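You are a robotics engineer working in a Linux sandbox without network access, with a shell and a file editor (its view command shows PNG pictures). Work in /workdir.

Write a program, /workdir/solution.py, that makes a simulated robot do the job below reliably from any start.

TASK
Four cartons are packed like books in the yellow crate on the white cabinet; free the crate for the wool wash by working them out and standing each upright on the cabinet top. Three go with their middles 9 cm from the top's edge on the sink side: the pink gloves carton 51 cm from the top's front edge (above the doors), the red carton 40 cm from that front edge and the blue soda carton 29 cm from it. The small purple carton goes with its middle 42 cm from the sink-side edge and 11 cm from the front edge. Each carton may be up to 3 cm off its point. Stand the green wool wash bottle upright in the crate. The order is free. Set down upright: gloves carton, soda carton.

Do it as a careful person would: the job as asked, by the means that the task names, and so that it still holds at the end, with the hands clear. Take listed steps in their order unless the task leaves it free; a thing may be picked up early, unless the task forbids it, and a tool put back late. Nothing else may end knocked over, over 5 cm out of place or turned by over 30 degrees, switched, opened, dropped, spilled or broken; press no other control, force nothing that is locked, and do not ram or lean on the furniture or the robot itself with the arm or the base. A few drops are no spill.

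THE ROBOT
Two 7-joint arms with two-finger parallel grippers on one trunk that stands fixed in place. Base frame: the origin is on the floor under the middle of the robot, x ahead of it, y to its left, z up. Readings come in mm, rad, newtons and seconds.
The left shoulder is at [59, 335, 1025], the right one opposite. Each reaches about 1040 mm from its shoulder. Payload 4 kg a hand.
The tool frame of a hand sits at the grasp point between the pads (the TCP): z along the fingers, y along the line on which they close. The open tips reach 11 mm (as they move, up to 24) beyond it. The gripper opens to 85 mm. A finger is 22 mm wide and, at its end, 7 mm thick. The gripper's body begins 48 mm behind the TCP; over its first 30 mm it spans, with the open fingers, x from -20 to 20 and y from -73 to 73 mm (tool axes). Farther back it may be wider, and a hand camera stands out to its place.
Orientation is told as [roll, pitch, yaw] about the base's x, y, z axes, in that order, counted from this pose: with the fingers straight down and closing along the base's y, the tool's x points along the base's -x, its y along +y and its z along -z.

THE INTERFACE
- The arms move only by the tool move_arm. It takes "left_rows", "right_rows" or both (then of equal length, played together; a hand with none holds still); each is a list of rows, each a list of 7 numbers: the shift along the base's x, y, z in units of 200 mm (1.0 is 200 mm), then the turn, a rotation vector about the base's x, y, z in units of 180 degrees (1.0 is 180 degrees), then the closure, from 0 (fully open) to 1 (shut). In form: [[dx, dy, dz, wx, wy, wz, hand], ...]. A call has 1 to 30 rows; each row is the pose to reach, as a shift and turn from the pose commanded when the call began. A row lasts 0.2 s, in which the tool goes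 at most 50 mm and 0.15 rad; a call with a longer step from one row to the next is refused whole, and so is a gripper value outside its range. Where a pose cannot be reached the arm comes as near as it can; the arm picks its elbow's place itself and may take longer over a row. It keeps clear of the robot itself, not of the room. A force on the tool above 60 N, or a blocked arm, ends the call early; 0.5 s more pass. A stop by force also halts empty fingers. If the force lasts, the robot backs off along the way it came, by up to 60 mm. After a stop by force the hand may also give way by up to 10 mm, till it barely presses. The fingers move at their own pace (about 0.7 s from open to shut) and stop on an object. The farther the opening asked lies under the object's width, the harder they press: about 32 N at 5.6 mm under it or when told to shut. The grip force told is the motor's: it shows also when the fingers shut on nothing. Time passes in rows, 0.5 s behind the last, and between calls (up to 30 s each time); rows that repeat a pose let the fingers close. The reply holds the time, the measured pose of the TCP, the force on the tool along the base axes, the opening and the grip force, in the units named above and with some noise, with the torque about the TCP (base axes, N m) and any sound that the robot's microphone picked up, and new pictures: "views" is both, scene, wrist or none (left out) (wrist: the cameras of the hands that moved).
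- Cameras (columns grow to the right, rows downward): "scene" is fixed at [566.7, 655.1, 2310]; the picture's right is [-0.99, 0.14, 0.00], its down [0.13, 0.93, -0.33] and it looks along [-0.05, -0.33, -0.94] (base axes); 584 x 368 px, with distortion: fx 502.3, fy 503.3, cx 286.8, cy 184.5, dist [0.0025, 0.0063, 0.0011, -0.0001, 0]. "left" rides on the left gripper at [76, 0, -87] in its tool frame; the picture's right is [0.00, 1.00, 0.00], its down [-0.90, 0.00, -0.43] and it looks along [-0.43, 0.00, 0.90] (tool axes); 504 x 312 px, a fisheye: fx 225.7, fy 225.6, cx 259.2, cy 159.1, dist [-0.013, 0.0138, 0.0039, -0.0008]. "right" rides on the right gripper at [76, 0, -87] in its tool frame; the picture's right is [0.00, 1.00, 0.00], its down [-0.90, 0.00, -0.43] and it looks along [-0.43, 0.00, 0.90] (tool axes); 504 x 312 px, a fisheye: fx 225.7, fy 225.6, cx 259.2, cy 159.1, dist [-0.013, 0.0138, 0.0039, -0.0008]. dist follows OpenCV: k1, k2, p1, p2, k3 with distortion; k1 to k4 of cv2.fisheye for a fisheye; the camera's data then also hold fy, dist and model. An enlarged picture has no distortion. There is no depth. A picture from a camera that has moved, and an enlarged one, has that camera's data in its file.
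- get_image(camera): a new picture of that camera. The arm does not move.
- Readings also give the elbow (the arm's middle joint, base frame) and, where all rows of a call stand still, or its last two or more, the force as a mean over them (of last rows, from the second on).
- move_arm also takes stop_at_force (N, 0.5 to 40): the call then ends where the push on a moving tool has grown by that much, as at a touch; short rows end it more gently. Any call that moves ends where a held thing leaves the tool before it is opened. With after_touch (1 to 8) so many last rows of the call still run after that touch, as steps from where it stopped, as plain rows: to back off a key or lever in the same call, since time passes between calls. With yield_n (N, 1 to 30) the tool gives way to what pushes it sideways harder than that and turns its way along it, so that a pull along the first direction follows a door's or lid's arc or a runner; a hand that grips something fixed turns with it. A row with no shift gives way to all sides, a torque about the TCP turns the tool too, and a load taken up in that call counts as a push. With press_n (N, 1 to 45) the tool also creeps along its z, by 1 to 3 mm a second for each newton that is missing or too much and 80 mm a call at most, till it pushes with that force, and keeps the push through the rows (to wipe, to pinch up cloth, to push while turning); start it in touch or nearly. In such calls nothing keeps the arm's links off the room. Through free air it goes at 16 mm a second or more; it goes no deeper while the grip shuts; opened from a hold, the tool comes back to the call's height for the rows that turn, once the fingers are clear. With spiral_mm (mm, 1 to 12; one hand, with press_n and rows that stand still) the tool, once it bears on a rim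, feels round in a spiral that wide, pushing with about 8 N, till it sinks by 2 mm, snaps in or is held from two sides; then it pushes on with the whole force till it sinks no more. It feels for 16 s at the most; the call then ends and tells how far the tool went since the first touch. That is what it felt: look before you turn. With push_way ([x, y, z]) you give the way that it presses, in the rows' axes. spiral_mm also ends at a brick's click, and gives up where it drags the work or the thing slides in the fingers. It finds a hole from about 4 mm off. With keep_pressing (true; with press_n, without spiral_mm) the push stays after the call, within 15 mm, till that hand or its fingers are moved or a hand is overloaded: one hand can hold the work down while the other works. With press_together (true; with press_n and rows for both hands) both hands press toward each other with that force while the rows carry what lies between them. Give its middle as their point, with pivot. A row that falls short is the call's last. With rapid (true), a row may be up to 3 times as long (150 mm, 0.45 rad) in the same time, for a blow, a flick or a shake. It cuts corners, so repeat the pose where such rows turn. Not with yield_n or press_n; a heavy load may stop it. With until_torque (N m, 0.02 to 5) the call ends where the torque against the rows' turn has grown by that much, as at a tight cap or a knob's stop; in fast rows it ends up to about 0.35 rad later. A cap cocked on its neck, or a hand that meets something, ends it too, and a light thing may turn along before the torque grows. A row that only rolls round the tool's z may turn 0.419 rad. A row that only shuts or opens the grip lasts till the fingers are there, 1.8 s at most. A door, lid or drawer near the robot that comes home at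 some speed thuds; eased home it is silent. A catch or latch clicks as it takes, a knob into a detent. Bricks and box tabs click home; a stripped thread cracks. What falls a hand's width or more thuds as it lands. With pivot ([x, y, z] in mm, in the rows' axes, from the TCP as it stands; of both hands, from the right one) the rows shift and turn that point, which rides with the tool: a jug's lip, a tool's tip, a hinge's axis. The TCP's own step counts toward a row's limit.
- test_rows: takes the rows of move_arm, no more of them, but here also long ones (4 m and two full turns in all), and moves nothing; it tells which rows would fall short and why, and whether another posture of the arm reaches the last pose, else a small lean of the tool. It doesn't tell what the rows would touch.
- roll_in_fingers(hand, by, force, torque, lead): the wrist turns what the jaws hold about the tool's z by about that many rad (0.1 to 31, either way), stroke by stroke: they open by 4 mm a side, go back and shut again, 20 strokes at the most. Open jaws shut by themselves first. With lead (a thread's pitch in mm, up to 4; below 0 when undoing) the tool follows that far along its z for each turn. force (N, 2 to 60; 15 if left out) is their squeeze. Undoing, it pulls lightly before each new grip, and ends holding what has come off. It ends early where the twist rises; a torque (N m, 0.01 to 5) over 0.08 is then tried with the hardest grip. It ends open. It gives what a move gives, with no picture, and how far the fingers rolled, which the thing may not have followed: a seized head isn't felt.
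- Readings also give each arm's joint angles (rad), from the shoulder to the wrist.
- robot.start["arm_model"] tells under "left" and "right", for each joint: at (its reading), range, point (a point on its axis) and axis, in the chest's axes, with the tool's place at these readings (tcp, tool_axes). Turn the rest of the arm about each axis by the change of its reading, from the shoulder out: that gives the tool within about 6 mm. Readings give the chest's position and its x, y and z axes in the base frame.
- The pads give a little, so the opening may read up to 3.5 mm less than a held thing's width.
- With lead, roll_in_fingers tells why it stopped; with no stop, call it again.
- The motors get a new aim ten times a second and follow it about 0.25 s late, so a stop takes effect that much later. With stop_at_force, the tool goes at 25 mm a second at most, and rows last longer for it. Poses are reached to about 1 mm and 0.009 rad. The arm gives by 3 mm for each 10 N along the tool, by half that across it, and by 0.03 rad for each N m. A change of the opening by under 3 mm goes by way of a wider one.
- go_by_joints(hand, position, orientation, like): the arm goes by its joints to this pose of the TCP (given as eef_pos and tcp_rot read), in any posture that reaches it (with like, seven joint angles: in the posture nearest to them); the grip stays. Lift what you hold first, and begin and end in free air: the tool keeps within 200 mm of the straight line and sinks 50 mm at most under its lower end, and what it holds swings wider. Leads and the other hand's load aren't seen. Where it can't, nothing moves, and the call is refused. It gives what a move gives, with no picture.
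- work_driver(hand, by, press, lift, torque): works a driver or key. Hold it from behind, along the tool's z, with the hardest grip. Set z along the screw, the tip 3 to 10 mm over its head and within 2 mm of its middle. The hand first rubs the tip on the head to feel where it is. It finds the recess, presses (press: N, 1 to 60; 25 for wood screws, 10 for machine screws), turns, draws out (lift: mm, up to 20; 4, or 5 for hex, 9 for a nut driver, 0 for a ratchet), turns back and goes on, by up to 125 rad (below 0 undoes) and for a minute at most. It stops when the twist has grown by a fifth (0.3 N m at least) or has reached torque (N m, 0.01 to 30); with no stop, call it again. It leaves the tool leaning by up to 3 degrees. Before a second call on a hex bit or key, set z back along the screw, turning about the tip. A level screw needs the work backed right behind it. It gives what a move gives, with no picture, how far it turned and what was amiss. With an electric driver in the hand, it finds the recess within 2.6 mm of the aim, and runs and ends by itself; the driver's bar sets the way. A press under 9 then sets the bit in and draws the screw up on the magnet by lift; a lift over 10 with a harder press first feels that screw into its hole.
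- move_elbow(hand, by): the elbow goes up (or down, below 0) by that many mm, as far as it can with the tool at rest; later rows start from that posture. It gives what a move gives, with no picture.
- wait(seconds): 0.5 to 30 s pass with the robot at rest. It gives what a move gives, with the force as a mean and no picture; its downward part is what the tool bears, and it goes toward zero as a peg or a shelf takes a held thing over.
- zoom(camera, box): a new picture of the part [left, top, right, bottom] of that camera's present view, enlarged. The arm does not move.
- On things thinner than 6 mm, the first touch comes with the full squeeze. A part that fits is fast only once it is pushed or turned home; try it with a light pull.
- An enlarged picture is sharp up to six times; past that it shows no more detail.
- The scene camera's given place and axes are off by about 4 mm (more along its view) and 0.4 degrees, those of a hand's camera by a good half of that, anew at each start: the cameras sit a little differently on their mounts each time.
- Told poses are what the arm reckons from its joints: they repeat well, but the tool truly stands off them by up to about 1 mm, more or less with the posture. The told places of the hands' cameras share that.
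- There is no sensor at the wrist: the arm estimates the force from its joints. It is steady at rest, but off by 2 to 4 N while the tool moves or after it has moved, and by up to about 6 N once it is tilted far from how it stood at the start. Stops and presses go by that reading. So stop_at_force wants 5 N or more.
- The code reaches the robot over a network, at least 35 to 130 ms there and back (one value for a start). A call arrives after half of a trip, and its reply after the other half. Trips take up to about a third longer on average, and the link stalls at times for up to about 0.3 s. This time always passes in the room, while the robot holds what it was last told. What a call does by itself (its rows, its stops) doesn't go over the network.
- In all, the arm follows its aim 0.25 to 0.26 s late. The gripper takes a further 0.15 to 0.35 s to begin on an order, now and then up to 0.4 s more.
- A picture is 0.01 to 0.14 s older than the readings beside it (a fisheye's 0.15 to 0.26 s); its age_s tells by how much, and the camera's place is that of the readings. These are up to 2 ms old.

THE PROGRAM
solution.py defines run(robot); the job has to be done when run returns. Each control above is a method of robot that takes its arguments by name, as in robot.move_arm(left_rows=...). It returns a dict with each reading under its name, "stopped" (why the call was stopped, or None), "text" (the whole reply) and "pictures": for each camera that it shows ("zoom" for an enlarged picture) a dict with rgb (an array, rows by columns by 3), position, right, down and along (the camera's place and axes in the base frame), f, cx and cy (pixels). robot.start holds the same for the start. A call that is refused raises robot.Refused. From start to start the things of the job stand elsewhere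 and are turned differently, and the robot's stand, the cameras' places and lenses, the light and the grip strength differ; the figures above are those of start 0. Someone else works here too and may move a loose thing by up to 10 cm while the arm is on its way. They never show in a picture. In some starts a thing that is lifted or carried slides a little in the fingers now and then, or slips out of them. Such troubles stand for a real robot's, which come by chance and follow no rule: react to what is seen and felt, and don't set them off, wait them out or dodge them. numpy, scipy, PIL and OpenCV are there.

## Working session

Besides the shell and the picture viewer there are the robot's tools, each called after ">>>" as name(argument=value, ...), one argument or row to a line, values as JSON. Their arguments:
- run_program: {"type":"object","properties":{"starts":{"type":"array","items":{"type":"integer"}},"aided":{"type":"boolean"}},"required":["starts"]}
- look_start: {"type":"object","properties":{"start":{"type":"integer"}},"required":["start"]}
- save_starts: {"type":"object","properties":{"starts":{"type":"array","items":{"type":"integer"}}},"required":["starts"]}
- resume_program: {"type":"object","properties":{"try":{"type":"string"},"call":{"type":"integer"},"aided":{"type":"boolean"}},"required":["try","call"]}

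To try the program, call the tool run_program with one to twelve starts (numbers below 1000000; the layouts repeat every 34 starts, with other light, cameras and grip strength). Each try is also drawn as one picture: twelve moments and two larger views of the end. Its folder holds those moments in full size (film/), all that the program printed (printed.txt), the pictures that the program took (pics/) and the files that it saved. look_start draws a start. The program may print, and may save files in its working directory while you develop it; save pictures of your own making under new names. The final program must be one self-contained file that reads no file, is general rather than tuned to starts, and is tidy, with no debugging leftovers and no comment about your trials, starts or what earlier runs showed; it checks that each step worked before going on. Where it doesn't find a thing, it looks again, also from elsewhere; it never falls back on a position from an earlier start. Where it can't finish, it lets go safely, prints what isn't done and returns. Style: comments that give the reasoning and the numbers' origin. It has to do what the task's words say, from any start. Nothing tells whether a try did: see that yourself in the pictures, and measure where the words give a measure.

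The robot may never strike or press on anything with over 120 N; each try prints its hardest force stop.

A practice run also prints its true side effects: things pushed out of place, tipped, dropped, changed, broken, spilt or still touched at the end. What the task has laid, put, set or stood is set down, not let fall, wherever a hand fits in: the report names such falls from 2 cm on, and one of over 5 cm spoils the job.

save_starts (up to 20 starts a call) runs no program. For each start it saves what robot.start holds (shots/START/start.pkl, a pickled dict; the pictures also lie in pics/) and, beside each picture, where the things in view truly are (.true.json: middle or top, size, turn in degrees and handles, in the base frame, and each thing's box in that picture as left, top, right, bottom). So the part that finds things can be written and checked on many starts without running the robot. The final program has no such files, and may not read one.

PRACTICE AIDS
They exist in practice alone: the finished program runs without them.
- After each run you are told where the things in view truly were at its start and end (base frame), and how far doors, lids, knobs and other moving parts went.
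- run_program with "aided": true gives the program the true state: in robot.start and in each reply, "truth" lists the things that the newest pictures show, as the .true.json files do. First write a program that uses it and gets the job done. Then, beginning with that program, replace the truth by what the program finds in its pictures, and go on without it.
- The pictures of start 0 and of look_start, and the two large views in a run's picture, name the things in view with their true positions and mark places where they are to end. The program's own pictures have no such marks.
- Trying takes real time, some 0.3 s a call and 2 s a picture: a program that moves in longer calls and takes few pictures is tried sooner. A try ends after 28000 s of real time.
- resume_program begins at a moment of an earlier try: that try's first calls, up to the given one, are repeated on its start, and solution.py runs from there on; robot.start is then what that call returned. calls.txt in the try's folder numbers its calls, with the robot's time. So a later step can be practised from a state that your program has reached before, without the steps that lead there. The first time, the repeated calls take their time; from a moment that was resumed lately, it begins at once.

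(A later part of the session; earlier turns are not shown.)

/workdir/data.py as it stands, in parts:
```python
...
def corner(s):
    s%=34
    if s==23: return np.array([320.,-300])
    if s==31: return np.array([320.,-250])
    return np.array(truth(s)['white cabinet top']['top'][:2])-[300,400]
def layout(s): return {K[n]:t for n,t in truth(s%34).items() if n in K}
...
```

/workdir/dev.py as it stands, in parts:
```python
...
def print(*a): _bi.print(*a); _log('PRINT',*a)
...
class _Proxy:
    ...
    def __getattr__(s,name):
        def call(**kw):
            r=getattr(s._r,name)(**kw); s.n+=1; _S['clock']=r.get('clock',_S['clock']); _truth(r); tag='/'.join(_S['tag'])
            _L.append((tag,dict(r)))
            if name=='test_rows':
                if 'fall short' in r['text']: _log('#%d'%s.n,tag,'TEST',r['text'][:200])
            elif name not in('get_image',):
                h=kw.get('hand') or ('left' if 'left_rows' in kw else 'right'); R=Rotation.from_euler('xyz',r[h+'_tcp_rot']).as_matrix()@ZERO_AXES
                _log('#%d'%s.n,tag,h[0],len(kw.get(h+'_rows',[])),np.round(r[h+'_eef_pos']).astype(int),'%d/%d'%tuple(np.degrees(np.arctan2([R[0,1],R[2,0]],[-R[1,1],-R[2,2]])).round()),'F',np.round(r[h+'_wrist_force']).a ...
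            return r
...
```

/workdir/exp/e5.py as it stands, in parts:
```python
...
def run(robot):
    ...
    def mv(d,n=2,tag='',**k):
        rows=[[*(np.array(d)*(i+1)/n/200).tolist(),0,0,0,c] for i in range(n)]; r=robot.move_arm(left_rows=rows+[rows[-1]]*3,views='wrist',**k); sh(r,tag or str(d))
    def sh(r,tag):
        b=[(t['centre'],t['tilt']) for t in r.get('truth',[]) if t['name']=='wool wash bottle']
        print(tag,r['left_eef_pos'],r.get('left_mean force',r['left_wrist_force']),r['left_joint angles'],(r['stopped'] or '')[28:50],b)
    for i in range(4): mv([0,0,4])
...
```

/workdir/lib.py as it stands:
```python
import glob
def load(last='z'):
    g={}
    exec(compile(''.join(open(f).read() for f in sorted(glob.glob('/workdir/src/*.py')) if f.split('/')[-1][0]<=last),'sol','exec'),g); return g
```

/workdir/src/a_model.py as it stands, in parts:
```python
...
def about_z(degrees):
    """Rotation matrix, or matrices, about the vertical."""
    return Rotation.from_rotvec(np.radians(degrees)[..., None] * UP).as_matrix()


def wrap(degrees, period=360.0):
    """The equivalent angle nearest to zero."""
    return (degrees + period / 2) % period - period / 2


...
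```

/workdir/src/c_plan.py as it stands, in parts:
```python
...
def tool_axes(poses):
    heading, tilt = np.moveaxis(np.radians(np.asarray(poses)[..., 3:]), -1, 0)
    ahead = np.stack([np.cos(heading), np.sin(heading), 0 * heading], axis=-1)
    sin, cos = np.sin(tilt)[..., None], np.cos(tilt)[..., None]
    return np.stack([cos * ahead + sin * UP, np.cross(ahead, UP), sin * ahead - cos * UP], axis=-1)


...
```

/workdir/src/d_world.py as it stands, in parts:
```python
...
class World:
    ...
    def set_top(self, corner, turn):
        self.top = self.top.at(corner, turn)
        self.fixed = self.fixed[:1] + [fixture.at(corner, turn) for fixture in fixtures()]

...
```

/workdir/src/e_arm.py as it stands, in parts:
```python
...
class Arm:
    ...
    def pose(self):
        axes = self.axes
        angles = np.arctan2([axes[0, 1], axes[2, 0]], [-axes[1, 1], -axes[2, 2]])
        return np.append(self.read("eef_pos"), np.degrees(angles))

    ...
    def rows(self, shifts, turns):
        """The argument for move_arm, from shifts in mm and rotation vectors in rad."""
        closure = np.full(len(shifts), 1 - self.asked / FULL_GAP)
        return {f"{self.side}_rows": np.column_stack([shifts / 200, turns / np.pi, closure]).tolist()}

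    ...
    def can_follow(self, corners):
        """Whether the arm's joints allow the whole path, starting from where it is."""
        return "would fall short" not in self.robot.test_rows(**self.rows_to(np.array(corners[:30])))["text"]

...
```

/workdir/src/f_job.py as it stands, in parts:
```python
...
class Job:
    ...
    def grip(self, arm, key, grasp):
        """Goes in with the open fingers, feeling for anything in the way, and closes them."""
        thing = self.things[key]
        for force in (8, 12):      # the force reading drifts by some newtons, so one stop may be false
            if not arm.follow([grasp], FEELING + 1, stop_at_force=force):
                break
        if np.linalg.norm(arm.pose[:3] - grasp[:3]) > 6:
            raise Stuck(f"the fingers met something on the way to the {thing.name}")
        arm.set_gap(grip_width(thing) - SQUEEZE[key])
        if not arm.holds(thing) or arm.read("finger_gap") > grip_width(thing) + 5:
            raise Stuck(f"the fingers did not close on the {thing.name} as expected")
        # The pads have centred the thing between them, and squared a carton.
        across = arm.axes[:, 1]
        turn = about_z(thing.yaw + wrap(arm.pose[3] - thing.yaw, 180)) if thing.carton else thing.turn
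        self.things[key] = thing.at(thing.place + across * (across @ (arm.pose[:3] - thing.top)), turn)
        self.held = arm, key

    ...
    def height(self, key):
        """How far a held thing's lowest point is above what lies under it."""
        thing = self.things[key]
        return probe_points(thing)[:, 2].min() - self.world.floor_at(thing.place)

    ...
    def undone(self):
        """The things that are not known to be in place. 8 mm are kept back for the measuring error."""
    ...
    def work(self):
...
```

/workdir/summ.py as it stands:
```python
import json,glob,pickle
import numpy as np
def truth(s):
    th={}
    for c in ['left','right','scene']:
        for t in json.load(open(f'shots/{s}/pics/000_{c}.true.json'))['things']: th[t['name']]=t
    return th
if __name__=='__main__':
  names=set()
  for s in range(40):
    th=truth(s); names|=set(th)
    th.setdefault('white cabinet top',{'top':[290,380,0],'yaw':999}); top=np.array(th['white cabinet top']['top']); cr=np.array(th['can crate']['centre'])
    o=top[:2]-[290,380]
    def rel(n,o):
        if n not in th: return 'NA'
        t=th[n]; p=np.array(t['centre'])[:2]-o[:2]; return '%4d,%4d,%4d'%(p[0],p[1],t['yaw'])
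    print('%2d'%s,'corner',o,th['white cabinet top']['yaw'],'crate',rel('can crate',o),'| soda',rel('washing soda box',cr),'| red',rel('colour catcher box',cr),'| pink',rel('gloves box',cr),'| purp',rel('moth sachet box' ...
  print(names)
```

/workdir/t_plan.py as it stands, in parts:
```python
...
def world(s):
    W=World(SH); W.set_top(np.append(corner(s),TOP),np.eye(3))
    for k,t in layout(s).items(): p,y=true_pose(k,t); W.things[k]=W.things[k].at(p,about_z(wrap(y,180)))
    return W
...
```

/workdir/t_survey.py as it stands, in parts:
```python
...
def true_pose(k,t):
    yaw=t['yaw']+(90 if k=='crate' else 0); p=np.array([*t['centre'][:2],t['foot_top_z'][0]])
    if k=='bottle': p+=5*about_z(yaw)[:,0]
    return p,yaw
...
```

View /workdir/v/top.png

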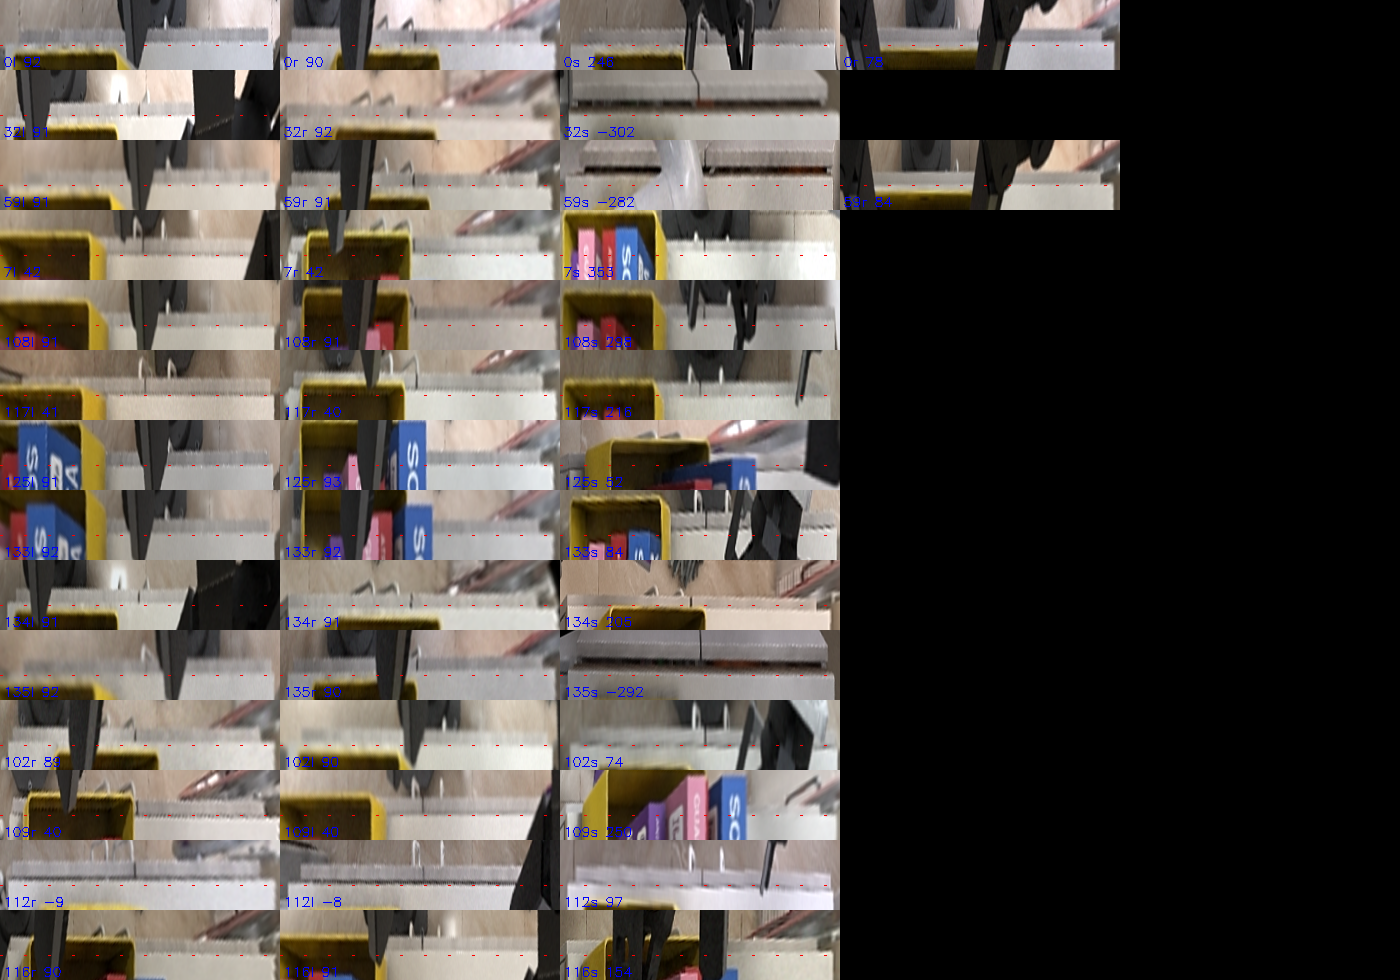

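```bash
cd /workdir && python3 - <<'EOF'
import pickle,numpy as np
st=pickle.load(open('shots/0/start.pkl','rb'))
for s in('left','right'):
    m=st['arm_model'][s]; print(s); 
    for k in m: print(' ',k,np.round(np.array(m[k],float),2).tolist() if not isinstance(m[k],str) else m[k])
EOF
cat kin0.py; cat runs/009_start32/log.txt | cut -c1-200 | tail -12;  cat runs/009_start7/log.txt | cut -c1-200 | grep -v "^ *[0-9.]* *\(locate\|slide\)" | sed -n 1,200p | awk 'NR>95' | head -70
```

```text
left
  at [-0.23, 0.27, -0.83, 1.37, 0.2, 1.59, 2.56]
  range [[-3.05, 3.05], [-2.2, 2.2], [-3.05, 3.05], [0.03, 2.53], [-3.05, 3.05], [-2.04, 2.04], [-3.05, 3.05]]
  point [[60.0, 330.0, -128.4], [58.8, 335.2, 0.0], [111.7, 354.2, 202.8], [162.6, 361.7, 406.9], [333.2, 241.9, 412.0], [421.6, 183.5, 414.0], [421.4, 183.5, 246.6]]
  axis [[0.0, 0.0, -1.0], [-0.23, 0.97, 0.0], [0.26, 0.06, 0.96], [0.54, 0.82, -0.2], [0.84, -0.55, 0.02], [0.55, 0.84, 0.0], [-0.0, 0.0, -1.0]]
  slides [0.0, 0.0, 0.0, 0.0, 0.0, 0.0, 0.0]
  tcp [421.4, 183.5, 104.5]
  tool_axes [[-1.0, 0.0, 0.0], [0.0, 1.0, 0.0], [-0.0, 0.0, -1.0]]
right
  at [0.56, -0.03, 0.08, 1.44, 0.0, 1.74, 2.66]
  range [[-3.05, 3.05], [-2.2, 2.2], [-3.05, 3.05], [0.03, 2.53], [-3.05, 3.05], [-2.04, 2.04], [-3.05, 3.05]]
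  point [[60.0, -330.0, -128.4], [62.9, -334.6, 0.0], [60.6, -343.5, 210.3], [52.0, -341.4, 420.6], [231.2, -240.5, 454.7], [323.8, -192.0, 472.1], [323.7, -191.8, 304.6]]
  axis [[0.0, 0.0, 1.0], [-0.53, 0.85, 0.0], [0.03, 0.02, -1.0], [-0.46, 0.89, 0.0], [-0.87, -0.46, -0.16], [-0.46, 0.89, 0.0], [0.0, -0.0, 1.0]]
  slides [0.0, 0.0, 0.0, 0.0, 0.0, 0.0, 0.0]
  tcp [323.6, -191.7, 162.6]
  tool_axes [[-1.0, 0.0, 0.0], [0.0, 1.0, 0.0], [-0.0, 0.0, -1.0]]
import numpy as np,pickle
from scipy.spatial.transform import Rotation as Rot
R0=np.diag([-1.,1.,-1.])
class Arm:
    def __init__(s,m,chest):
        s.at=np.array(m['at']); s.pt=np.array(m['point'])+chest; s.ax=np.array(m['axis']); s.ax/=np.linalg.norm(s.ax,axis=1)[:,None]
        s.tcp=np.array(m['tcp'])+chest; s.R=np.array(m['tool_axes']).T; s.rng=np.array(m['range'])
    def fk(s,q):
        R=np.eye(3); t=np.zeros(3); P=[];A=[]
        for i in range(7):
            P.append(R@s.pt[i]+t); A.append(R@s.ax[i])
            Ri=Rot.from_rotvec(s.ax[i]*(q[i]-s.at[i])).as_matrix()
            t=t+R@(s.pt[i]-Ri@s.pt[i]); R=R@Ri
        return R@s.tcp+t,R@s.R,np.array(P),np.array(A)
    def ik(s,q,p,R,W=np.ones(7),it=6):
        q=np.array(q,float)
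        for _ in range(it):
            pp,RR,P,A=s.fk(q)
            e=np.r_[(p-pp)/1000,Rot.from_matrix(R@RR.T).as_rotvec()]
            J=np.vstack([np.cross(A,pp-P).T/1000,A.T])*W
            q=np.clip(q+W*(J.T@np.linalg.solve(J@J.T+1e-5*np.eye(6),e)),s.rng[:,0],s.rng[:,1])
        return q
if __name__=='__main__':
    st=pickle.load(open('shots/0/start.pkl','rb')); log=pickle.load(open('runs/003_start0/log.pkl','rb'))
    for h in ['right','left']:
        a=Arm(st['arm_model'][h],np.array(st['chest position'])); last=st
        for tag,r in log:
            if h+'_joint angles' not in r: continue
            q0=np.array(last[h+'_joint angles']); q1=np.array(r[h+'_joint angles']); last=r
            if abs(q1-q0).max()<0.05 or tag=='flip': continue
            p0,Ra,_,_=a.fk(q0); p1,Rb,P1,_=a.fk(q1); rv=Rot.from_matrix(Rb@Ra.T).as_rotvec(); q=q0
            for k in np.linspace(0,1,30)[1:]: q=a.ik(q,p0+(p1-p0)*k,Rot.from_rotvec(rv*k).as_matrix()@Ra,it=3)
            print(h,tag,'fkerr',(p1-r[h+'_eef_pos']).round(1),'dq',(q-q1).round(2),'elbow',(a.fk(q)[2][3]-P1[3]).round())
 15.9 #6  r 0 [ 400 -241 1260] 15/35 F [3 1 0] g 85.2 0.1 q [ 0.4 -0.3  0.1  1.6  0.   1.2 -0. ]  
 18.0 #9  l 6 [ 430  330 1340] -25/68 F [ 0 -2 -1] g 85.2 0.1 q [ 0.1 -0.5  0.4  1.8 -0.7  0.9  1. ]  
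 19.7 #10  r 6 [ 430 -240 1300] 25/68 F [ 5  0 -1] g 85.2 0.0 q [ 0.6 -0.6  0.3  2.  -0.1  0.5  0.3]  
 19.7    search find_room/search True ammonia err [4.9 2.5] y0 lean 0/0 sup 0.64 den 0.07
 19.7    search find_room/search True jug err [3. 2.] y-22 lean 0/0 sup 0.65 den 0.06
 19.7    search find_room/search True crate err [3.3 0.8] y0 lean 0/0 sup 0.46 den 0.07
 19.7    search find_room/search True bottle err [10.6  1.9  0. ] y65 lean 0/0 sup 0.90 den 0.15
 19.7    top [321.3  54.8 870. ] 0.00
 19.7    STUCK in park no clear way for the right arm
 19.7    STUCK in find_cartons no clear way for the right arm
 19.7 PRINT Stopped: no clear way for the right arm.
 19.7 PRINT Not done: pink gloves carton, blue soda carton, red carton, purple carton, wool wash bottle.
155.1    plan right 11 [455.7 -82.6 998.4   0.7  15. ] d40 [477.8 222.2 994.4  53.2  15. ]
160.3 #96 purple/approach r 13 [ 435  -83 1152] 1/15 F [2 0 1] g 60.5 0.1 q [-1.7 -0.8 -1.1  1.4 -0.9  1.8  0.2]  
160.3    search purple/approach/notice_moves/search False bottle err [ 2.5 -0.6  0. ] y-8 lean 0/0 sup 0.00 den 1.00
160.3    search purple/approach/notice_moves/search False red err [-1.  1.  0.] y0 lean 0/0 sup 0.39 den 0.50
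163.0 #100 purple/approach r 6 [ 453  -81 1053] -1/14 F [ 2 -1 -1] g 60.5 0.2 q [-1.7 -0.9 -1.2  1.6 -1.   1.6  0.3]  
166.2 #102 purple/grip r 12 [452 -82 998] 0/15 F [1 0 1] g 60.5 0.1 q [-1.7 -1.  -1.2  1.7 -1.1  1.5  0.4]  
168.2 #103 purple/grip r 1 [452 -82 999] 0/15 F [3 0 1] g 39.1 17.7 q [-1.7 -1.  -1.2  1.7 -1.1  1.5  0.4]  
171.2 #105 purple r 5 [ 452  -82 1039] 0/15 F [ 2 -1 -2] g 39.1 18.1 q [-1.7 -1.  -1.2  1.6 -1.   1.6  0.3]  
177.1 #107 purple r 25 [ 478  222 1024] 53/15 F [ 2 -1 -2] g 39.1 17.3 q [-1.9 -1.1 -1.6  0.8 -1.3  1.7  0.5]  
178.4 #109 purple/set_down r 2 [ 477  222 1020] 53/15 F [ 2  0 -1] g 39.1 17.1 q [-1.9 -1.1 -1.6  0.8 -1.3  1.7  0.5]  
180.9 #110 purple/set_down r 10 [478 222 995] 53/15 F [ 2 -1  2] g 39.1 17.8 q [-1.8 -1.1 -1.6  0.9 -1.3  1.6  0.5]  (right hand): the force on the tool changed by as muc 
182.1 #111 purple/let_go r 1 [478 222 995] 53/15 F [ 2 -1  1] g 54.5 0.1 q [-1.8 -1.1 -1.6  0.9 -1.3  1.6  0.5]  
183.9 #112 purple/let_go r 6 [ 477  222 1050] 53/15 F [ 2 -1 -1] g 54.5 0.1 q [-1.9 -1.  -1.6  0.7 -1.3  1.7  0.4]  
185.9 #114 purple/let_go r 6 [ 465  205 1148] 53/15 F [ 3  2 -2] g 54.5 0.1 q [-2.1 -0.9 -1.7  0.3 -1.3  1.9  0.2]  
191.4 #116 bottle/approach/choose/park r 20 [ 330 -395 1299] 25/55 F [ 2  1 -1] g 54.5 0.0 q [-1.1 -0.3  0.1  1.7 -0.9  1.8  1.5]  
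191.4    plan left 19 [ 938.3  105.2 1118.2    0.4   60. ] d53 [ 450.4  -21.8 1122.2  -42.4   60. ]
201.2 #118 bottle/approach l 23 [ 813  104 1211] 1/60 F [ 0 -1 -1] g 78.4 0.1 q [ 0.   0.7 -0.9  1.   1.4  0.9 -1.1]  
203.6 #122 bottle/approach l 5 [ 878  102 1150] 1/60 F [ 0  0 -1] g 78.4 0.1 q [ 0.1  0.9 -0.9  0.9  1.5  0.9 -1.1]  
207.3 #124 bottle/grip l 14 [ 935  103 1118] 0/60 F [0 0 0] g 78.4 0.0 q [ 0.1  1.  -0.9  0.7  1.5  0.8 -0.9]  
209.7 #125 bottle/grip l 1 [ 934  104 1119] 0/60 F [1 1 2] g 48.8 38.5 q [ 0.1  1.  -0.9  0.7  1.5  0.8 -0.9]  
214.4 #127 bottle l 4 [ 939  102 1120] 0/59 F [ 0  0 -6] g 49.2 38.6 q [ 0.2  1.  -0.9  0.6  1.4  0.9 -0.8]  (left hand): the arm was blocked; the commanded pose  
216.1 #128 bottle/let_go l 1 [ 939  102 1120] 0/59 F [ 0  0 -1] g 72.9 0.1 q [ 0.2  1.  -0.9  0.6  1.4  0.9 -0.8]  
218.1 #129 bottle/let_go l 7 [ 883  103 1154] 0/58 F [ 1  0 -2] g 72.9 0.1 q [ 0.1  0.9 -0.9  0.8  1.4  0.9 -1. ]  
219.9 #131 bottle/let_go l 5 [ 815  102 1215] 0/59 F [ 0 -1 -1] g 72.9 0.0 q [ 0.   0.7 -0.9  1.   1.4  1.  -1. ]  
219.9    STUCK in move stopped in row 4 (left hand): the arm was blocked; the commanded pose is now the measured one
219.9 PRINT Trouble: stopped in row 4 (left hand): the arm was blocked; the commanded pose is now the measured one.
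219.9    plan left 18 [ 932.6  103.4 1118.2    0.2   60. ] d53 [ 450.4  -21.8 1122.2  -42.4   60. ]
224.3 #134 bottle/approach l 2 [ 807  103 1211] 0/60 F [ 0 -2 -1] g 78.9 0.1 q [ 0.   0.7 -0.9  1.1  1.4  0.9 -1.1]  
226.5 #138 bottle/approach l 5 [ 877  103 1150] 0/60 F [ 1 -1  0] g 78.9 0.1 q [ 0.1  0.9 -0.9  0.9  1.5  0.9 -1. ]  
230.3 #140 bottle/grip l 14 [ 933  103 1119] 0/60 F [1 0 0] g 78.9 0.2 q [ 0.1  1.  -0.8  0.7  1.4  0.8 -0.9]  
231.7 #141 bottle/grip l 1 [ 933  104 1119] 1/60 F [1 2 1] g 49.2 31.4 q [ 0.1  1.  -0.8  0.7  1.4  0.8 -0.9]  
236.4 #143 bottle l 4 [ 936  102 1120] 0/59 F [ 0 -1 -5] g 49.2 31.3 q [ 0.2  1.  -0.8  0.6  1.4  0.9 -0.8]  (left hand): the arm was blocked; the commanded pose  
237.6 #144 bottle/let_go l 1 [ 936  102 1121] 0/59 F [ 1 -1  0] g 71.5 0.0 q [ 0.2  1.  -0.8  0.6  1.4  0.9 -0.8]  
239.7 #145 bottle/let_go l 7 [ 880  101 1154] 0/59 F [ 1  0 -1] g 71.5 0.0 q [ 0.1  0.9 -0.8  0.9  1.4  0.9 -1. ]  
241.7 #147 bottle/let_go l 5 [ 813  102 1216] 0/59 F [ 1 -1 -1] g 71.5 0.0 q [ 0.1  0.7 -0.9  1.   1.3  1.  -1. ]  
241.7    STUCK in move stopped in row 4 (left hand): the arm was blocked; the commanded pose is now the measured one
241.7 PRINT Trouble: stopped in row 4 (left hand): the arm was blocked; the commanded pose is now the measured one.
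241.7    plan left 17 [ 930.2  103.3 1119.3    0.2   55. ] d53 [ 450.6  -22.  1123.3  -42.4   55. ]
246.7 #150 bottle/approach l 2 [ 811  102 1222] 0/55 F [ 1 -1 -1] g 78.9 0.0 q [ 0.1  0.7 -0.9  0.9  1.3  1.  -0.9]  
249.0 #154 bottle/approach l 5 [ 878  104 1157] 1/55 F [ 1  0 -1] g 78.9 0.1 q [ 0.1  0.9 -0.9  0.7  1.3  1.  -0.8]  
253.0 #156 bottle/grip l 15 [ 932  104 1119] 0/55 F [ 0  0 -2] g 78.9 0.0 q [ 0.2  1.1 -0.9  0.5  1.3  0.9 -0.7]  
255.2 #157 bottle/grip l 1 [ 932  105 1120] 0/55 F [-1  1  0] g 49.2 38.7 q [ 0.2  1.1 -0.9  0.5  1.3  0.9 -0.7]  
259.8 #159 bottle l 4 [ 937  103 1121] 0/54 F [-1 -1 -7] g 49.2 38.1 q [ 0.2  1.1 -0.9  0.3  1.2  1.  -0.6]  (left hand): the arm was blocked; the commanded pose  
261.6 #160 bottle/let_go l 1 [ 937  103 1121] 0/54 F [ 0 -1 -1] g 72.9 0.1 q [ 0.2  1.1 -0.9  0.3  1.2  1.  -0.6]  
263.6 #161 bottle/let_go l 7 [ 884  104 1159] 0/54 F [0 0 0] g 72.9 0.0 q [ 0.2  0.9 -0.8  0.7  1.2  1.  -0.8]  
265.5 #163 bottle/let_go l 5 [ 820  103 1207] 0/53 F [ 0 -1 -1] g 72.9 0.0 q [ 0.1  0.8 -0.9  0.8  1.2  1.1 -0.8]  
265.5    STUCK in move stopped in row 4 (left hand): the arm was blocked; the commanded pose is now the measured one
265.5 PRINT Trouble: stopped in row 4 (left hand): the arm was blocked; the commanded pose is now the measured one.
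265.5    plan left 18 [ 930.9  105.7 1119.3    0.4   55. ] d53 [ 450.6  -22.  1123.3  -42.4   55. ]
269.9 #166 bottle/approach l 2 [ 812  105 1223] 0/55 F [ 0  0 -2] g 78.9 0.0 q [ 0.1  0.7 -0.9  0.9  1.2  1.  -0.9]  
272.4 #170 bottle/approach l 5 [ 877  104 1156] 0/55 F [0 0 0] g 78.9 0.0 q [ 0.1  0.9 -0.8  0.8  1.3  0.9 -0.8]  
276.3 #172 bottle/grip l 15 [ 931  106 1119] 0/55 F [0 0 0] g 78.9 0.1 q [ 0.2  1.  -0.8  0.5  1.2  0.9 -0.7]  
277.7 #173 bottle/grip l 1 [ 931  106 1120] 0/55 F [1 1 1] g 48.8 31.3 q [ 0.2  1.  -0.8  0.5  1.2  0.9 -0.7]  
282.6 #175 bottle l 4 [ 935  104 1121] 0/53 F [ 0 -1 -6] g 48.8 31.1 q [ 0.2  1.1 -0.8  0.3  1.2  1.  -0.6]  (left hand): the arm was blocked; the commanded pose  
284.3 #176 bottle/let_go l 1 [ 935  104 1121] 0/53 F [1 0 0] g 72.9 0.0 q [ 0.2  1.1 -0.8  0.3  1.2  1.  -0.6]  
286.5 #177 bottle/let_go l 7 [ 883  105 1159] 0/53 F [ 1  0 -1] g 72.9 0.0 q [ 0.2  0.9 -0.8  0.7  1.2  1.  -0.7]  
288.2 #179 bottle/let_go l 5 [ 819  104 1207] 0/53 F [ 0 -1 -1] g 72.9 0.0 q [ 0.1  0.7 -0.8  0.8  1.2  1.  -0.8]  
288.2    STUCK in move stopped in row 4 (left hand): the arm was blocked; the commanded pose is now the measured one
288.2 PRINT Trouble: stopped in row 4 (left hand): the arm was blocked; the commanded pose is now the measured one.
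288.2    plan left 17 [ 929.9  104.1 1119.3    0.2   55. ] d53 [ 450.6  -22.  1123.3  -42.4   55. ]
293.2 #182 bottle/approach l 2 [ 811  103 1222] 0/55 F [ 0  0 -1] g 78.9 0.0 q [ 0.1  0.7 -0.8  0.9  1.2  1.  -0.9]  
295.5 #186 bottle/approach l 5 [ 877  104 1156] 0/55 F [-1 -1 -1] g 78.9 0.1 q [ 0.1  0.9 -0.7  0.8  1.2  0.9 -0.8]  
299.2 #188 bottle/grip l 14 [ 930  105 1119] 0/55 F [ 0  0 -1] g 78.9 0.0 q [ 0.2  1.  -0.7  0.5  1.2  0.9 -0.7]  
300.9 #189 bottle/grip l 1 [ 930  106 1120] 0/55 F [0 2 0] g 48.8 31.4 q [ 0.2  1.  -0.7  0.5  1.2  0.9 -0.7]  
305.4 #191 bottle l 4 [ 934  104 1121] 0/54 F [ 0  0 -4] g 48.8 30.7 q [ 0.2  1.1 -0.7  0.4  1.1  1.  -0.6]  (left hand): the arm was blocked; the commanded pose  
307.2 #192 bottle/let_go l 1 [ 934  104 1121] 0/54 F [0 0 0] g 72.9 0.1 q [ 0.2  1.1 -0.7  0.4  1.1  1.  -0.6]  
309.4 #193 bottle/let_go l 7 [ 882  104 1160] 0/54 F [ 2 -1  0] g 72.9 0.0 q [ 0.2  0.9 -0.7  0.7  1.1  1.  -0.7]  
311.3 #195 bottle/let_go l 5 [ 817  104 1207] 0/53 F [ 0 -1 -2] g 72.9 0.0 q [ 0.1  0.7 -0.8  0.9  1.1  1.  -0.8]  
311.3    STUCK in move stopped in row 4 (left hand): the arm was blocked; the commanded pose is now the measured one
311.3 PRINT Trouble: stopped in row 4 (left hand): the arm was blocked; the commanded pose is now the measured one.
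```

```bash
cd /workdir && cat > t_fake.py <<'EOF'
"""Kinematic stand-in for the robot: runs the Job's planning and motion offline with true places."""
import lib,sys,time,pickle; G=lib.load('f'); globals().update(G)
import data,kin0
from t_survey import true_pose
np.set_printoptions(precision=1,suppress=True,linewidth=220)
class Fake:
    class Refused(Exception): pass
    def __init__(s,n):
        s.start=pickle.load(open(f'shots/{n}/start.pkl','rb')); s.k={h:kin0.Arm(s.start['arm_model'][h],np.array(s.start['chest position'])) for h in('left','right')}
        s.q={h:np.array(s.start[h+'_joint angles']) for h in s.k}; s.gap={h:85. for h in s.k}; s.hist=[]; s.clock=0; s.job=None
    def reply(s):
        r={'stopped':None,'text':'','clock':s.clock}
        for h in s.k:
            p,R,P,_=s.k[h].fk(s.q[h]); r.update({h+'_eef_pos':p,h+'_tcp_rot':Rotation.from_matrix(R@ZERO_AXES).as_euler('xyz'),h+'_joint angles':s.q[h],h+'_elbow':P[3],h+'_finger_gap':s.gap[h]+(4.6 if s.gap[h] in(35.4,) else 8 if s.gap[h] in (47,40) else 0),h+'_gripper_force':10,h+'_wrist_force':np.zeros(3)})
        return r
    def sim(s,h,rows):
        k=s.k[h]; q=s.q[h]; p0,R0,_,_=k.fk(q); last=np.zeros(6); out=[]
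        for row in np.array(rows):
            a,b=Rotation.from_rotvec(last[3:]*np.pi),Rotation.from_rotvec(row[3:6]*np.pi); d=(b*a.inv()).as_rotvec(); n=int(max(np.linalg.norm(row[:3]-last[:3])*200/20,np.linalg.norm(d)/0.08))+1
            for f in np.arange(1,n+1)/n:
                p=p0+200*(last[:3]+(row[:3]-last[:3])*f); R=(Rotation.from_rotvec(d*f)*a).as_matrix()@R0; q=k.ik(q,p,R,it=2)
            if np.linalg.norm(k.fk(q)[0]-p)>1: q=k.ik(q,p,R,it=25)
            out.append((q,np.linalg.norm(k.fk(q)[0]-p))); last=row[:6]
        return out
    def test_rows(s,**kw):
        h='left' if 'left_rows' in kw else 'right'; return {'text':'would fall short' if max(e for q,e in s.sim(h,kw[h+'_rows']))>5 else 'ok'}
    def move_arm(s,**kw):
        h='left' if 'left_rows' in kw else 'right'; rows=kw[h+'_rows']
        if 'stop_at_force' in kw and s.job.held: rows=[r for r in rows if r[2]*200>-s.job.height(s.job.held[1])-1] or [[0]*6+[rows[0][6]]]
        o=s.sim(h,rows); s.q[h]=o[-1][0]; s.gap[h]=round(85*(1-rows[-1][6]),1); s.hist+=[(h,q) for q,e in o]; s.clock+=0.2*len(rows)+0.6; return s.reply()
    def go_by_joints(s,hand,position,orientation,like):
        s.q[hand]=s.k[hand].ik(np.array(like,float),np.array(position),Rotation.from_euler('xyz',orientation).as_matrix()@ZERO_AXES,it=20); s.clock+=3; return s.reply()
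class FJob(Job):
    def look(s,*c): return []
    def locate(s,*a,**k): pass
    def notice_moves(s,*a,**k): pass
    def watch_grip(s,*a): return lambda:0
    def search(s,*a,**k): return True
    def find_room(s,v):
        s.world.set_top(np.append(data.corner(s.n),TOP),np.eye(3))
        for k,t in data.layout(s.n).items(): p,y=true_pose(k,t); s.things[k]=s.things[k].at(p,about_z(wrap(y,180)))
        return True
    def move(s,key,aim): s.seq.append(key[:3]); return Job.move(s,key,aim)
    def grip(s,arm,key,g): s.seq[-1]+=arm.side[0].upper(); return Job.grip(s,arm,key,g)
def stats(R):
    o=[]
    for h in R.k:
        Q=np.array([q for hh,q in R.hist if hh==h][18:]); sw=[]
        for q in Q:
            _,_,P,_=R.k[h].fk(q); a=P[5]-P[1]; a/=np.linalg.norm(a); u=UP-a*a[2]; u/=np.linalg.norm(u); e=P[3]-P[1]; 
            if P[5][0]>330: sw.append(np.degrees(np.arctan2(e@np.cross(u,a)*(1 if h=='left' else -1),e@u)))
        o.append('%s |q1|%.1f |q3|%.1f q5 %.1f q7 %.1f out%s'%(h[0],*abs(Q[:,[0,2,4,6]]).max(0),np.round([min(sw),max(sw)]) if sw else ''))
    return ' '.join(o)
def go(n):
    R=Fake(n); J=FJob(R); J.n=n; J.seq=[]; R.job=J; t=time.time()
    try: J.work()
    except Stuck as e: print('STOP',e)
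    print(n,'%ds %ds'%(time.time()-t,R.clock),' '.join(J.seq),J.undone(),stats(R),flush=True); return R,J
if __name__=='__main__':
    if len(sys.argv)>2: exec(sys.argv[2],G)
    for n in eval(sys.argv[1]): go(n)
EOF
export OMP_NUM_THREADS=1 OPENBLAS_NUM_THREADS=1
(python3 t_fake.py "[25,7,10]" > /tmp/a.txt 2>&1 &  python3 t_fake.py "[25,7,10]" "POSTURES.update(left=[-2.0,0.5,2.0,1.6,-0.7,1.3,0.5],right=[-2.0,0.5,-2.3,1.6,-0.5,1.3,-0.1])" > /tmp/b.txt 2>&1; wait); cat /tmp/a.txt /tmp/b.txt
```

```text
25 24s 153s pinR bluRR redR purR botR [] l |q1|0.1 |q3|0.6 q5 0.7 q7 1.0 out r |q1|3.1 |q3|3.1 q5 0.8 q7 1.4 out[-38.  -3.]
Trouble: the right arm did not get to where it was sent.
7 23s 161s pinR bluRR redR purR botL [] l |q1|1.5 |q3|3.0 q5 1.8 q7 1.6 out[28. 56.] r |q1|3.1 |q3|3.1 q5 1.0 q7 1.3 out[-38.  -5.]
10 19s 157s pinRR bluRR redRR purR botR [] l |q1|0.1 |q3|0.7 q5 0.7 q7 1.0 out r |q1|1.3 |q3|1.8 q5 2.5 q7 2.5 out[ 9. 96.]
25 25s 154s pinR bluRR redR purR botR [] l |q1|1.9 |q3|3.1 q5 1.3 q7 1.6 out r |q1|3.1 |q3|3.1 q5 1.0 q7 1.4 out[-15.  -2.]
Trouble: the right arm did not get to where it was sent.
7 23s 162s pinR bluRR redR purR botL [] l |q1|1.9 |q3|3.1 q5 1.8 q7 1.7 out[-118.  -93.] r |q1|3.1 |q3|3.1 q5 1.0 q7 1.6 out[-38.  -4.]
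10 29s 157s pinRR bluRR redR purR botR [] l |q1|1.9 |q3|3.1 q5 1.3 q7 1.7 out r |q1|3.1 |q3|3.1 q5 1.2 q7 1.8 out[-61.  -4.]
```

```bash
cd /workdir && cat > t_post.py <<'EOF'
from t_fake import *
R=Fake(0); rng=np.random.default_rng(0)
def swing(h,q):
    _,_,P,_=R.k[h].fk(q); a=P[5]-P[1]; a/=np.linalg.norm(a); u=UP-a*a[2]; u/=np.linalg.norm(u); e=P[3]-P[1]
    return np.degrees(np.arctan2(e@np.cross(u,a)*(1 if h=='left' else -1),e@u)),P[3]
def sols(h,pose):
    out={}
    for i in range(250):
        q=R.k[h].ik(rng.uniform([-2.8,0.05,-2.8,0.8,-2,0.2,-2],[2.8,1.3,2.8,2.2,2,1.8,2]),pose[:3],tool_axes(pose),it=14)
        p,Rr,_,_=R.k[h].fk(q)
        if np.linalg.norm(p-pose[:3])<1 and abs(Rr-tool_axes(pose)).max()<0.01 and q[1]>0 and q[5]>0:
            s,e=swing(h,q)
            if abs(s)<70: out[int(round(s/15))]=(s,np.round(q,2).tolist(),e.round())
    for k in sorted(out): print(h,pose,'%d'%out[k][0],*out[k][1:])
if __name__=='__main__':
  for h,p in eval(sys.argv[1]): sols(h,np.array(p,float))
EOF
python3 t_post.py "[('left',[400,330,1260,-20,35]),('right',[400,-240,1260,15,35])]"
```

```text
left [ 400.  330. 1260.  -20.   35.] -69 [1.16, 0.6, 2.61, 1.6, -1.02, 2.04, 1.4] [ 173.  117. 1370.]
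left [ 400.  330. 1260.  -20.   35.] -58 [1.33, 0.53, 2.61, 1.6, -0.94, 1.91, 1.31] [ 128.  124. 1385.]
left [ 400.  330. 1260.  -20.   35.] -42 [1.64, 0.44, 2.66, 1.6, -0.81, 1.73, 1.17] [  65.  148. 1405.]
left [ 400.  330. 1260.  -20.   35.] -34 [1.81, 0.39, 2.72, 1.6, -0.74, 1.65, 1.1] [  37.  166. 1412.]
left [ 400.  330. 1260.  -20.   35.] -18 [2.23, 0.32, 2.9, 1.59, -0.59, 1.51, 0.94] [  -9.  212. 1423.]
left [ 400.  330. 1260.  -20.   35.] 4 [3.05, 0.29, -2.92, 1.58, -0.31, 1.36, 0.66] [ -56.  302. 1429.]
left [ 400.  330. 1260.  -20.   35.] 16 [-2.82, 0.31, -2.7, 1.57, -0.15, 1.31, 0.49] [ -66.  354. 1426.]
left [ 400.  330. 1260.  -20.   35.] 36 [-2.28, 0.41, -2.48, 1.57, 0.14, 1.29, 0.19] [ -60.  443. 1412.]
left [ 400.  330. 1260.  -20.   35.] 42 [-2.14, 0.45, -2.45, 1.57, 0.24, 1.31, 0.09] [ -51.  471. 1406.]
left [ 400.  330. 1260.  -20.   35.] 62 [-1.79, 0.57, -2.43, 1.57, 0.51, 1.4, -0.19] [  -6.  545. 1381.]
left [ 400.  330. 1260.  -20.   35.] 68 [-1.71, 0.61, -2.44, 1.57, 0.59, 1.44, -0.26] [  11.  563. 1372.]
right [ 400. -240. 1260.   15.   35.] -64 [1.85, 0.57, 2.64, 1.61, -0.8, 1.65, 0.85] [  13. -103. 1376.]
right [ 400. -240. 1260.   15.   35.] -49 [2.11, 0.49, 2.67, 1.61, -0.65, 1.51, 0.7] [ -28. -149. 1395.]
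right [ 400. -240. 1260.   15.   35.] -37 [2.37, 0.42, 2.73, 1.61, -0.51, 1.4, 0.56] [ -53. -195. 1407.]
right [ 400. -240. 1260.   15.   35.] -12 [3.05, 0.32, 3.03, 1.6, -0.18, 1.27, 0.24] [ -72. -300. 1423.]
right [ 400. -240. 1260.   15.   35.] 0 [-2.8, 0.31, -3.02, 1.59, 0.01, 1.24, 0.05] [ -66. -355. 1426.]
right [ 400. -240. 1260.   15.   35.] 13 [-2.36, 0.32, -2.78, 1.59, 0.2, 1.25, -0.14] [ -46. -410. 1424.]
right [ 400. -240. 1260.   15.   35.] 32 [-1.82, 0.4, -2.55, 1.58, 0.48, 1.33, -0.42] [   3. -481. 1414.]
right [ 400. -240. 1260.   15.   35.] 38 [-1.69, 0.43, -2.51, 1.58, 0.56, 1.37, -0.5] [  23. -499. 1408.]
right [ 400. -240. 1260.   15.   35.] 64 [-1.21, 0.59, -2.47, 1.58, 0.86, 1.6, -0.8] [ 126. -550. 1378.]
right [ 400. -240. 1260.   15.   35.] 69 [-1.12, 0.62, -2.48, 1.58, 0.92, 1.66, -0.85] [ 149. -554. 1370.]
```

```bash
cd /workdir && export OMP_NUM_THREADS=1 OPENBLAS_NUM_THREADS=1
(python3 t_fake.py "[25,7,10,33,14]" "POSTURES.update(left=[-1.7,0.6,-2.4,1.6,0.6,1.4,-0.3],right=[-1.1,0.6,-2.5,1.6,0.9,1.7,-0.9])" > /tmp/a.txt 2>&1 &  python3 t_fake.py "[25,7,10,33,14]" "POSTURES.update(left=[-2.1,0.45,-2.4,1.6,0.2,1.3,0.1],right=[-1.5,0.5,-2.5,1.6,0.7,1.45,-0.6])" > /tmp/b.txt 2>&1; wait); cat /tmp/a.txt /tmp/b.txt
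```

```text
25 27s 153s pinR bluRR redR purR botR [] l |q1|1.9 |q3|2.8 q5 0.8 q7 0.3 out r |q1|3.1 |q3|3.1 q5 1.4 q7 1.4 out[-36.  -3.]
Trouble: the right arm did not get to where it was sent.
7 26s 161s pinR bluRR redR purR botL [] l |q1|2.7 |q3|3.1 q5 2.3 q7 2.8 out[-33.  -3.] r |q1|3.1 |q3|3.1 q5 1.4 q7 1.3 out[-38.  -5.]
10 23s 157s pinRR bluRR redRR purR botR [] l |q1|1.9 |q3|2.7 q5 0.8 q7 0.3 out r |q1|1.3 |q3|2.7 q5 2.5 q7 2.5 out[12. 98.]
STOP no clear way for the left arm
33 0s 19s  ['pink', 'blue', 'red', 'purple', 'bottle'] l |q1|1.8 |q3|2.6 q5 0.8 q7 0.3 out r |q1|1.2 |q3|2.7 q5 1.4 q7 1.0 out
Trouble: no clear way for the right arm.
Trouble: no clear way for the right arm.
Trouble: no clear way for the right arm.
Trouble: no clear way for the right arm.
Trouble: no clear way for the right arm.
Trouble: no clear way for the right arm.
Trouble: no clear way to move the red carton.
Trouble: no clear way to move the red carton.
Trouble: no clear way to move the red carton.
Trouble: no clear way to move the red carton.
Trouble: no clear way to move the red carton.
Trouble: no clear way to move the red carton.
Trouble: no clear way for the right arm.
Trouble: no clear way for the right arm.
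Trouble: no clear way for the right arm.
Trouble: no clear way for the right arm.
Trouble: no clear way for the right arm.
Trouble: no clear way for the right arm.
Trouble: no clear way to move the wool wash bottle.
Trouble: no clear way to move the wool wash bottle.
Trouble: no clear way to move the wool wash bottle.
Trouble: no clear way to move the wool wash bottle.
Trouble: no clear way to move the wool wash bottle.
Trouble: no clear way to move the wool wash bottle.
STOP no clear way for the right arm
14 23s 46s pinR blu blu blu blu blu blu red red red red red red pur pur pur pur pur pur bot bot bot bot bot bot ['blue', 'red', 'purple', 'bottle'] l |q1|1.9 |q3|2.7 q5 0.8 q7 0.3 out r |q1|2.7 |q3|2.7 q5 1.4 q7 1.3 out[-26. -19.]
25 28s 153s pinR bluRR redR purR botR [] l |q1|2.3 |q3|2.6 q5 0.3 q7 0.2 out r |q1|3.1 |q3|3.1 q5 1.1 q7 1.3 out[-23.  -3.]
Trouble: the right arm did not get to where it was sent.
7 26s 160s pinR bluRR redR purR botL [] l |q1|2.8 |q3|3.1 q5 2.3 q7 2.8 out[-10.  -3.] r |q1|3.1 |q3|3.1 q5 1.1 q7 1.5 out[-38.  -4.]
10 38s 156s pinRR bluRR redR purR botR [] l |q1|2.2 |q3|2.5 q5 0.3 q7 0.2 out r |q1|3.1 |q3|3.1 q5 1.1 q7 1.6 out[-61.  -4.]
STOP no clear way for the left arm
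33 0s 19s  ['pink', 'blue', 'red', 'purple', 'bottle'] l |q1|2.2 |q3|2.5 q5 0.3 q7 0.1 out r |q1|1.6 |q3|2.7 q5 1.1 q7 0.8 out
Trouble: no clear way for the right arm.
Trouble: no clear way for the right arm.
Trouble: no clear way for the right arm.
Trouble: no clear way for the right arm.
Trouble: no clear way for the right arm.
Trouble: no clear way for the right arm.
Trouble: no clear way to move the red carton.
Trouble: no clear way to move the red carton.
Trouble: no clear way to move the red carton.
Trouble: no clear way to move the red carton.
Trouble: no clear way to move the red carton.
Trouble: no clear way to move the red carton.
Trouble: no clear way for the right arm.
Trouble: no clear way for the right arm.
Trouble: no clear way for the right arm.
Trouble: no clear way for the right arm.
Trouble: no clear way for the right arm.
Trouble: no clear way for the right arm.
Trouble: no clear way to move the wool wash bottle.
Trouble: no clear way to move the wool wash bottle.
Trouble: no clear way to move the wool wash bottle.
Trouble: no clear way to move the wool wash bottle.
Trouble: no clear way to move the wool wash bottle.
Trouble: no clear way to move the wool wash bottle.
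STOP no clear way for the right arm
14 23s 46s pinR blu blu blu blu blu blu red red red red red red pur pur pur pur pur pur bot bot bot bot bot bot ['blue', 'red', 'purple', 'bottle'] l |q1|2.2 |q3|2.5 q5 0.4 q7 0.3 out r |q1|2.8 |q3|2.9 q5 1.1 q7 1.4 out[-13.  -9.]
```

```bash
cd /workdir && python3 t_post.py "[('right',[500,-40,1300,25,45]),('left',[500,40,1300,-25,45]),('right',[330,-420,1300,25,55]),('left',[330,420,1300,-25,55])]" | awk '{ $2=$3=$4=$5=$6=$7=""; print }' | cut -c1-120
```

```text
right       -69 [1.77, 0.6, 2.15, 1.35, -0.99, 1.4, 0.53] [ 28. -91. 1370.]
right       -40 [2.0, 0.36, 1.94, 1.35, -0.56, 1.15, 0.29] [ 9. -186. 1417.]
right       -16 [2.25, 0.13, 1.82, 1.35, -0.12, 1.04, -0.02] [ 31. -273. 1441.]
right       3 [-0.09, 0.05, -0.82, 1.3, 0.27, 1.05, -0.32] [ 76. -339. 1445.]
right       7 [-0.36, 0.09, -1.15, 1.29, 0.35, 1.07, -0.37] [ 87. -350. 1444.]
right       28 [-0.51, 0.28, -1.61, 1.29, 0.73, 1.19, -0.61] [ 150. -394. 1431.]
right       65 [-0.3, 0.59, -1.98, 1.3, 1.25, 1.55, -0.87] [ 275. -412. 1377.]
right       68 [-0.28, 0.61, -2.01, 1.3, 1.29, 1.58, -0.88] [ 284. -410. 1372.]
left       -48 [1.94, 0.42, 1.99, 1.35, -0.68, 1.21, 0.36] [ 9. 160. 1406.]
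left       -3 [3.05, 0.01, 2.45, 1.34, 0.14, 1.03, -0.2] [ 55. 313. 1445.]
left       12 [-0.46, 0.13, -1.31, 1.29, 0.44, 1.09, -0.43] [ 99. 361. 1443.]
left       28 [-0.5, 0.28, -1.6, 1.29, 0.72, 1.19, -0.61] [ 149. 393. 1431.]
left       54 [-0.37, 0.51, -1.88, 1.29, 1.12, 1.43, -0.82] [ 240. 415. 1396.]
right       -8 [1.5, 0.28, 3.04, 1.69, -0.99, 2.0, 1.68] [ 87. -217. 1430.]
right       0 [1.83, 0.26, -3.03, 1.69, -0.94, 1.9, 1.62] [ 50. -220. 1431.]
right       20 [2.64, 0.32, -2.54, 1.67, -0.78, 1.64, 1.42] [ -45. -253. 1425.]
right       35 [3.03, 0.41, -2.39, 1.67, -0.64, 1.48, 1.25] [-102. -296. 1412.]
right       52 [-2.94, 0.53, -2.35, 1.67, -0.44, 1.34, 1.04] [-148. -355. 1390.]
right       62 [-2.78, 0.61, -2.36, 1.67, -0.3, 1.27, 0.89] [-167. -398. 1373.]
right       69 [-2.69, 0.65, -2.38, 1.67, -0.21, 1.25, 0.8] [-174. -425. 1362.]
left       -8 [1.51, 0.27, 3.05, 1.69, -0.99, 1.99, 1.68] [ 85. 217. 1430.]
left       -1 [1.81, 0.26, -3.04, 1.69, -0.95, 1.9, 1.62] [ 51. 220. 1431.]
left       15 [2.47, 0.3, -2.63, 1.67, -0.83, 1.7, 1.47] [ -23. 242. 1428.]
left       36 [3.05, 0.42, -2.39, 1.67, -0.62, 1.47, 1.24] [-106. 299. 1411.]
left       50 [-2.96, 0.52, -2.35, 1.67, -0.46, 1.35, 1.06] [-145. 350. 1392.]
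left       64 [-2.75, 0.62, -2.37, 1.67, -0.27, 1.26, 0.86] [-169. 407. 1369.]
left       69 [-2.68, 0.66, -2.38, 1.67, -0.21, 1.24, 0.79] [-174. 427. 1361.]
```

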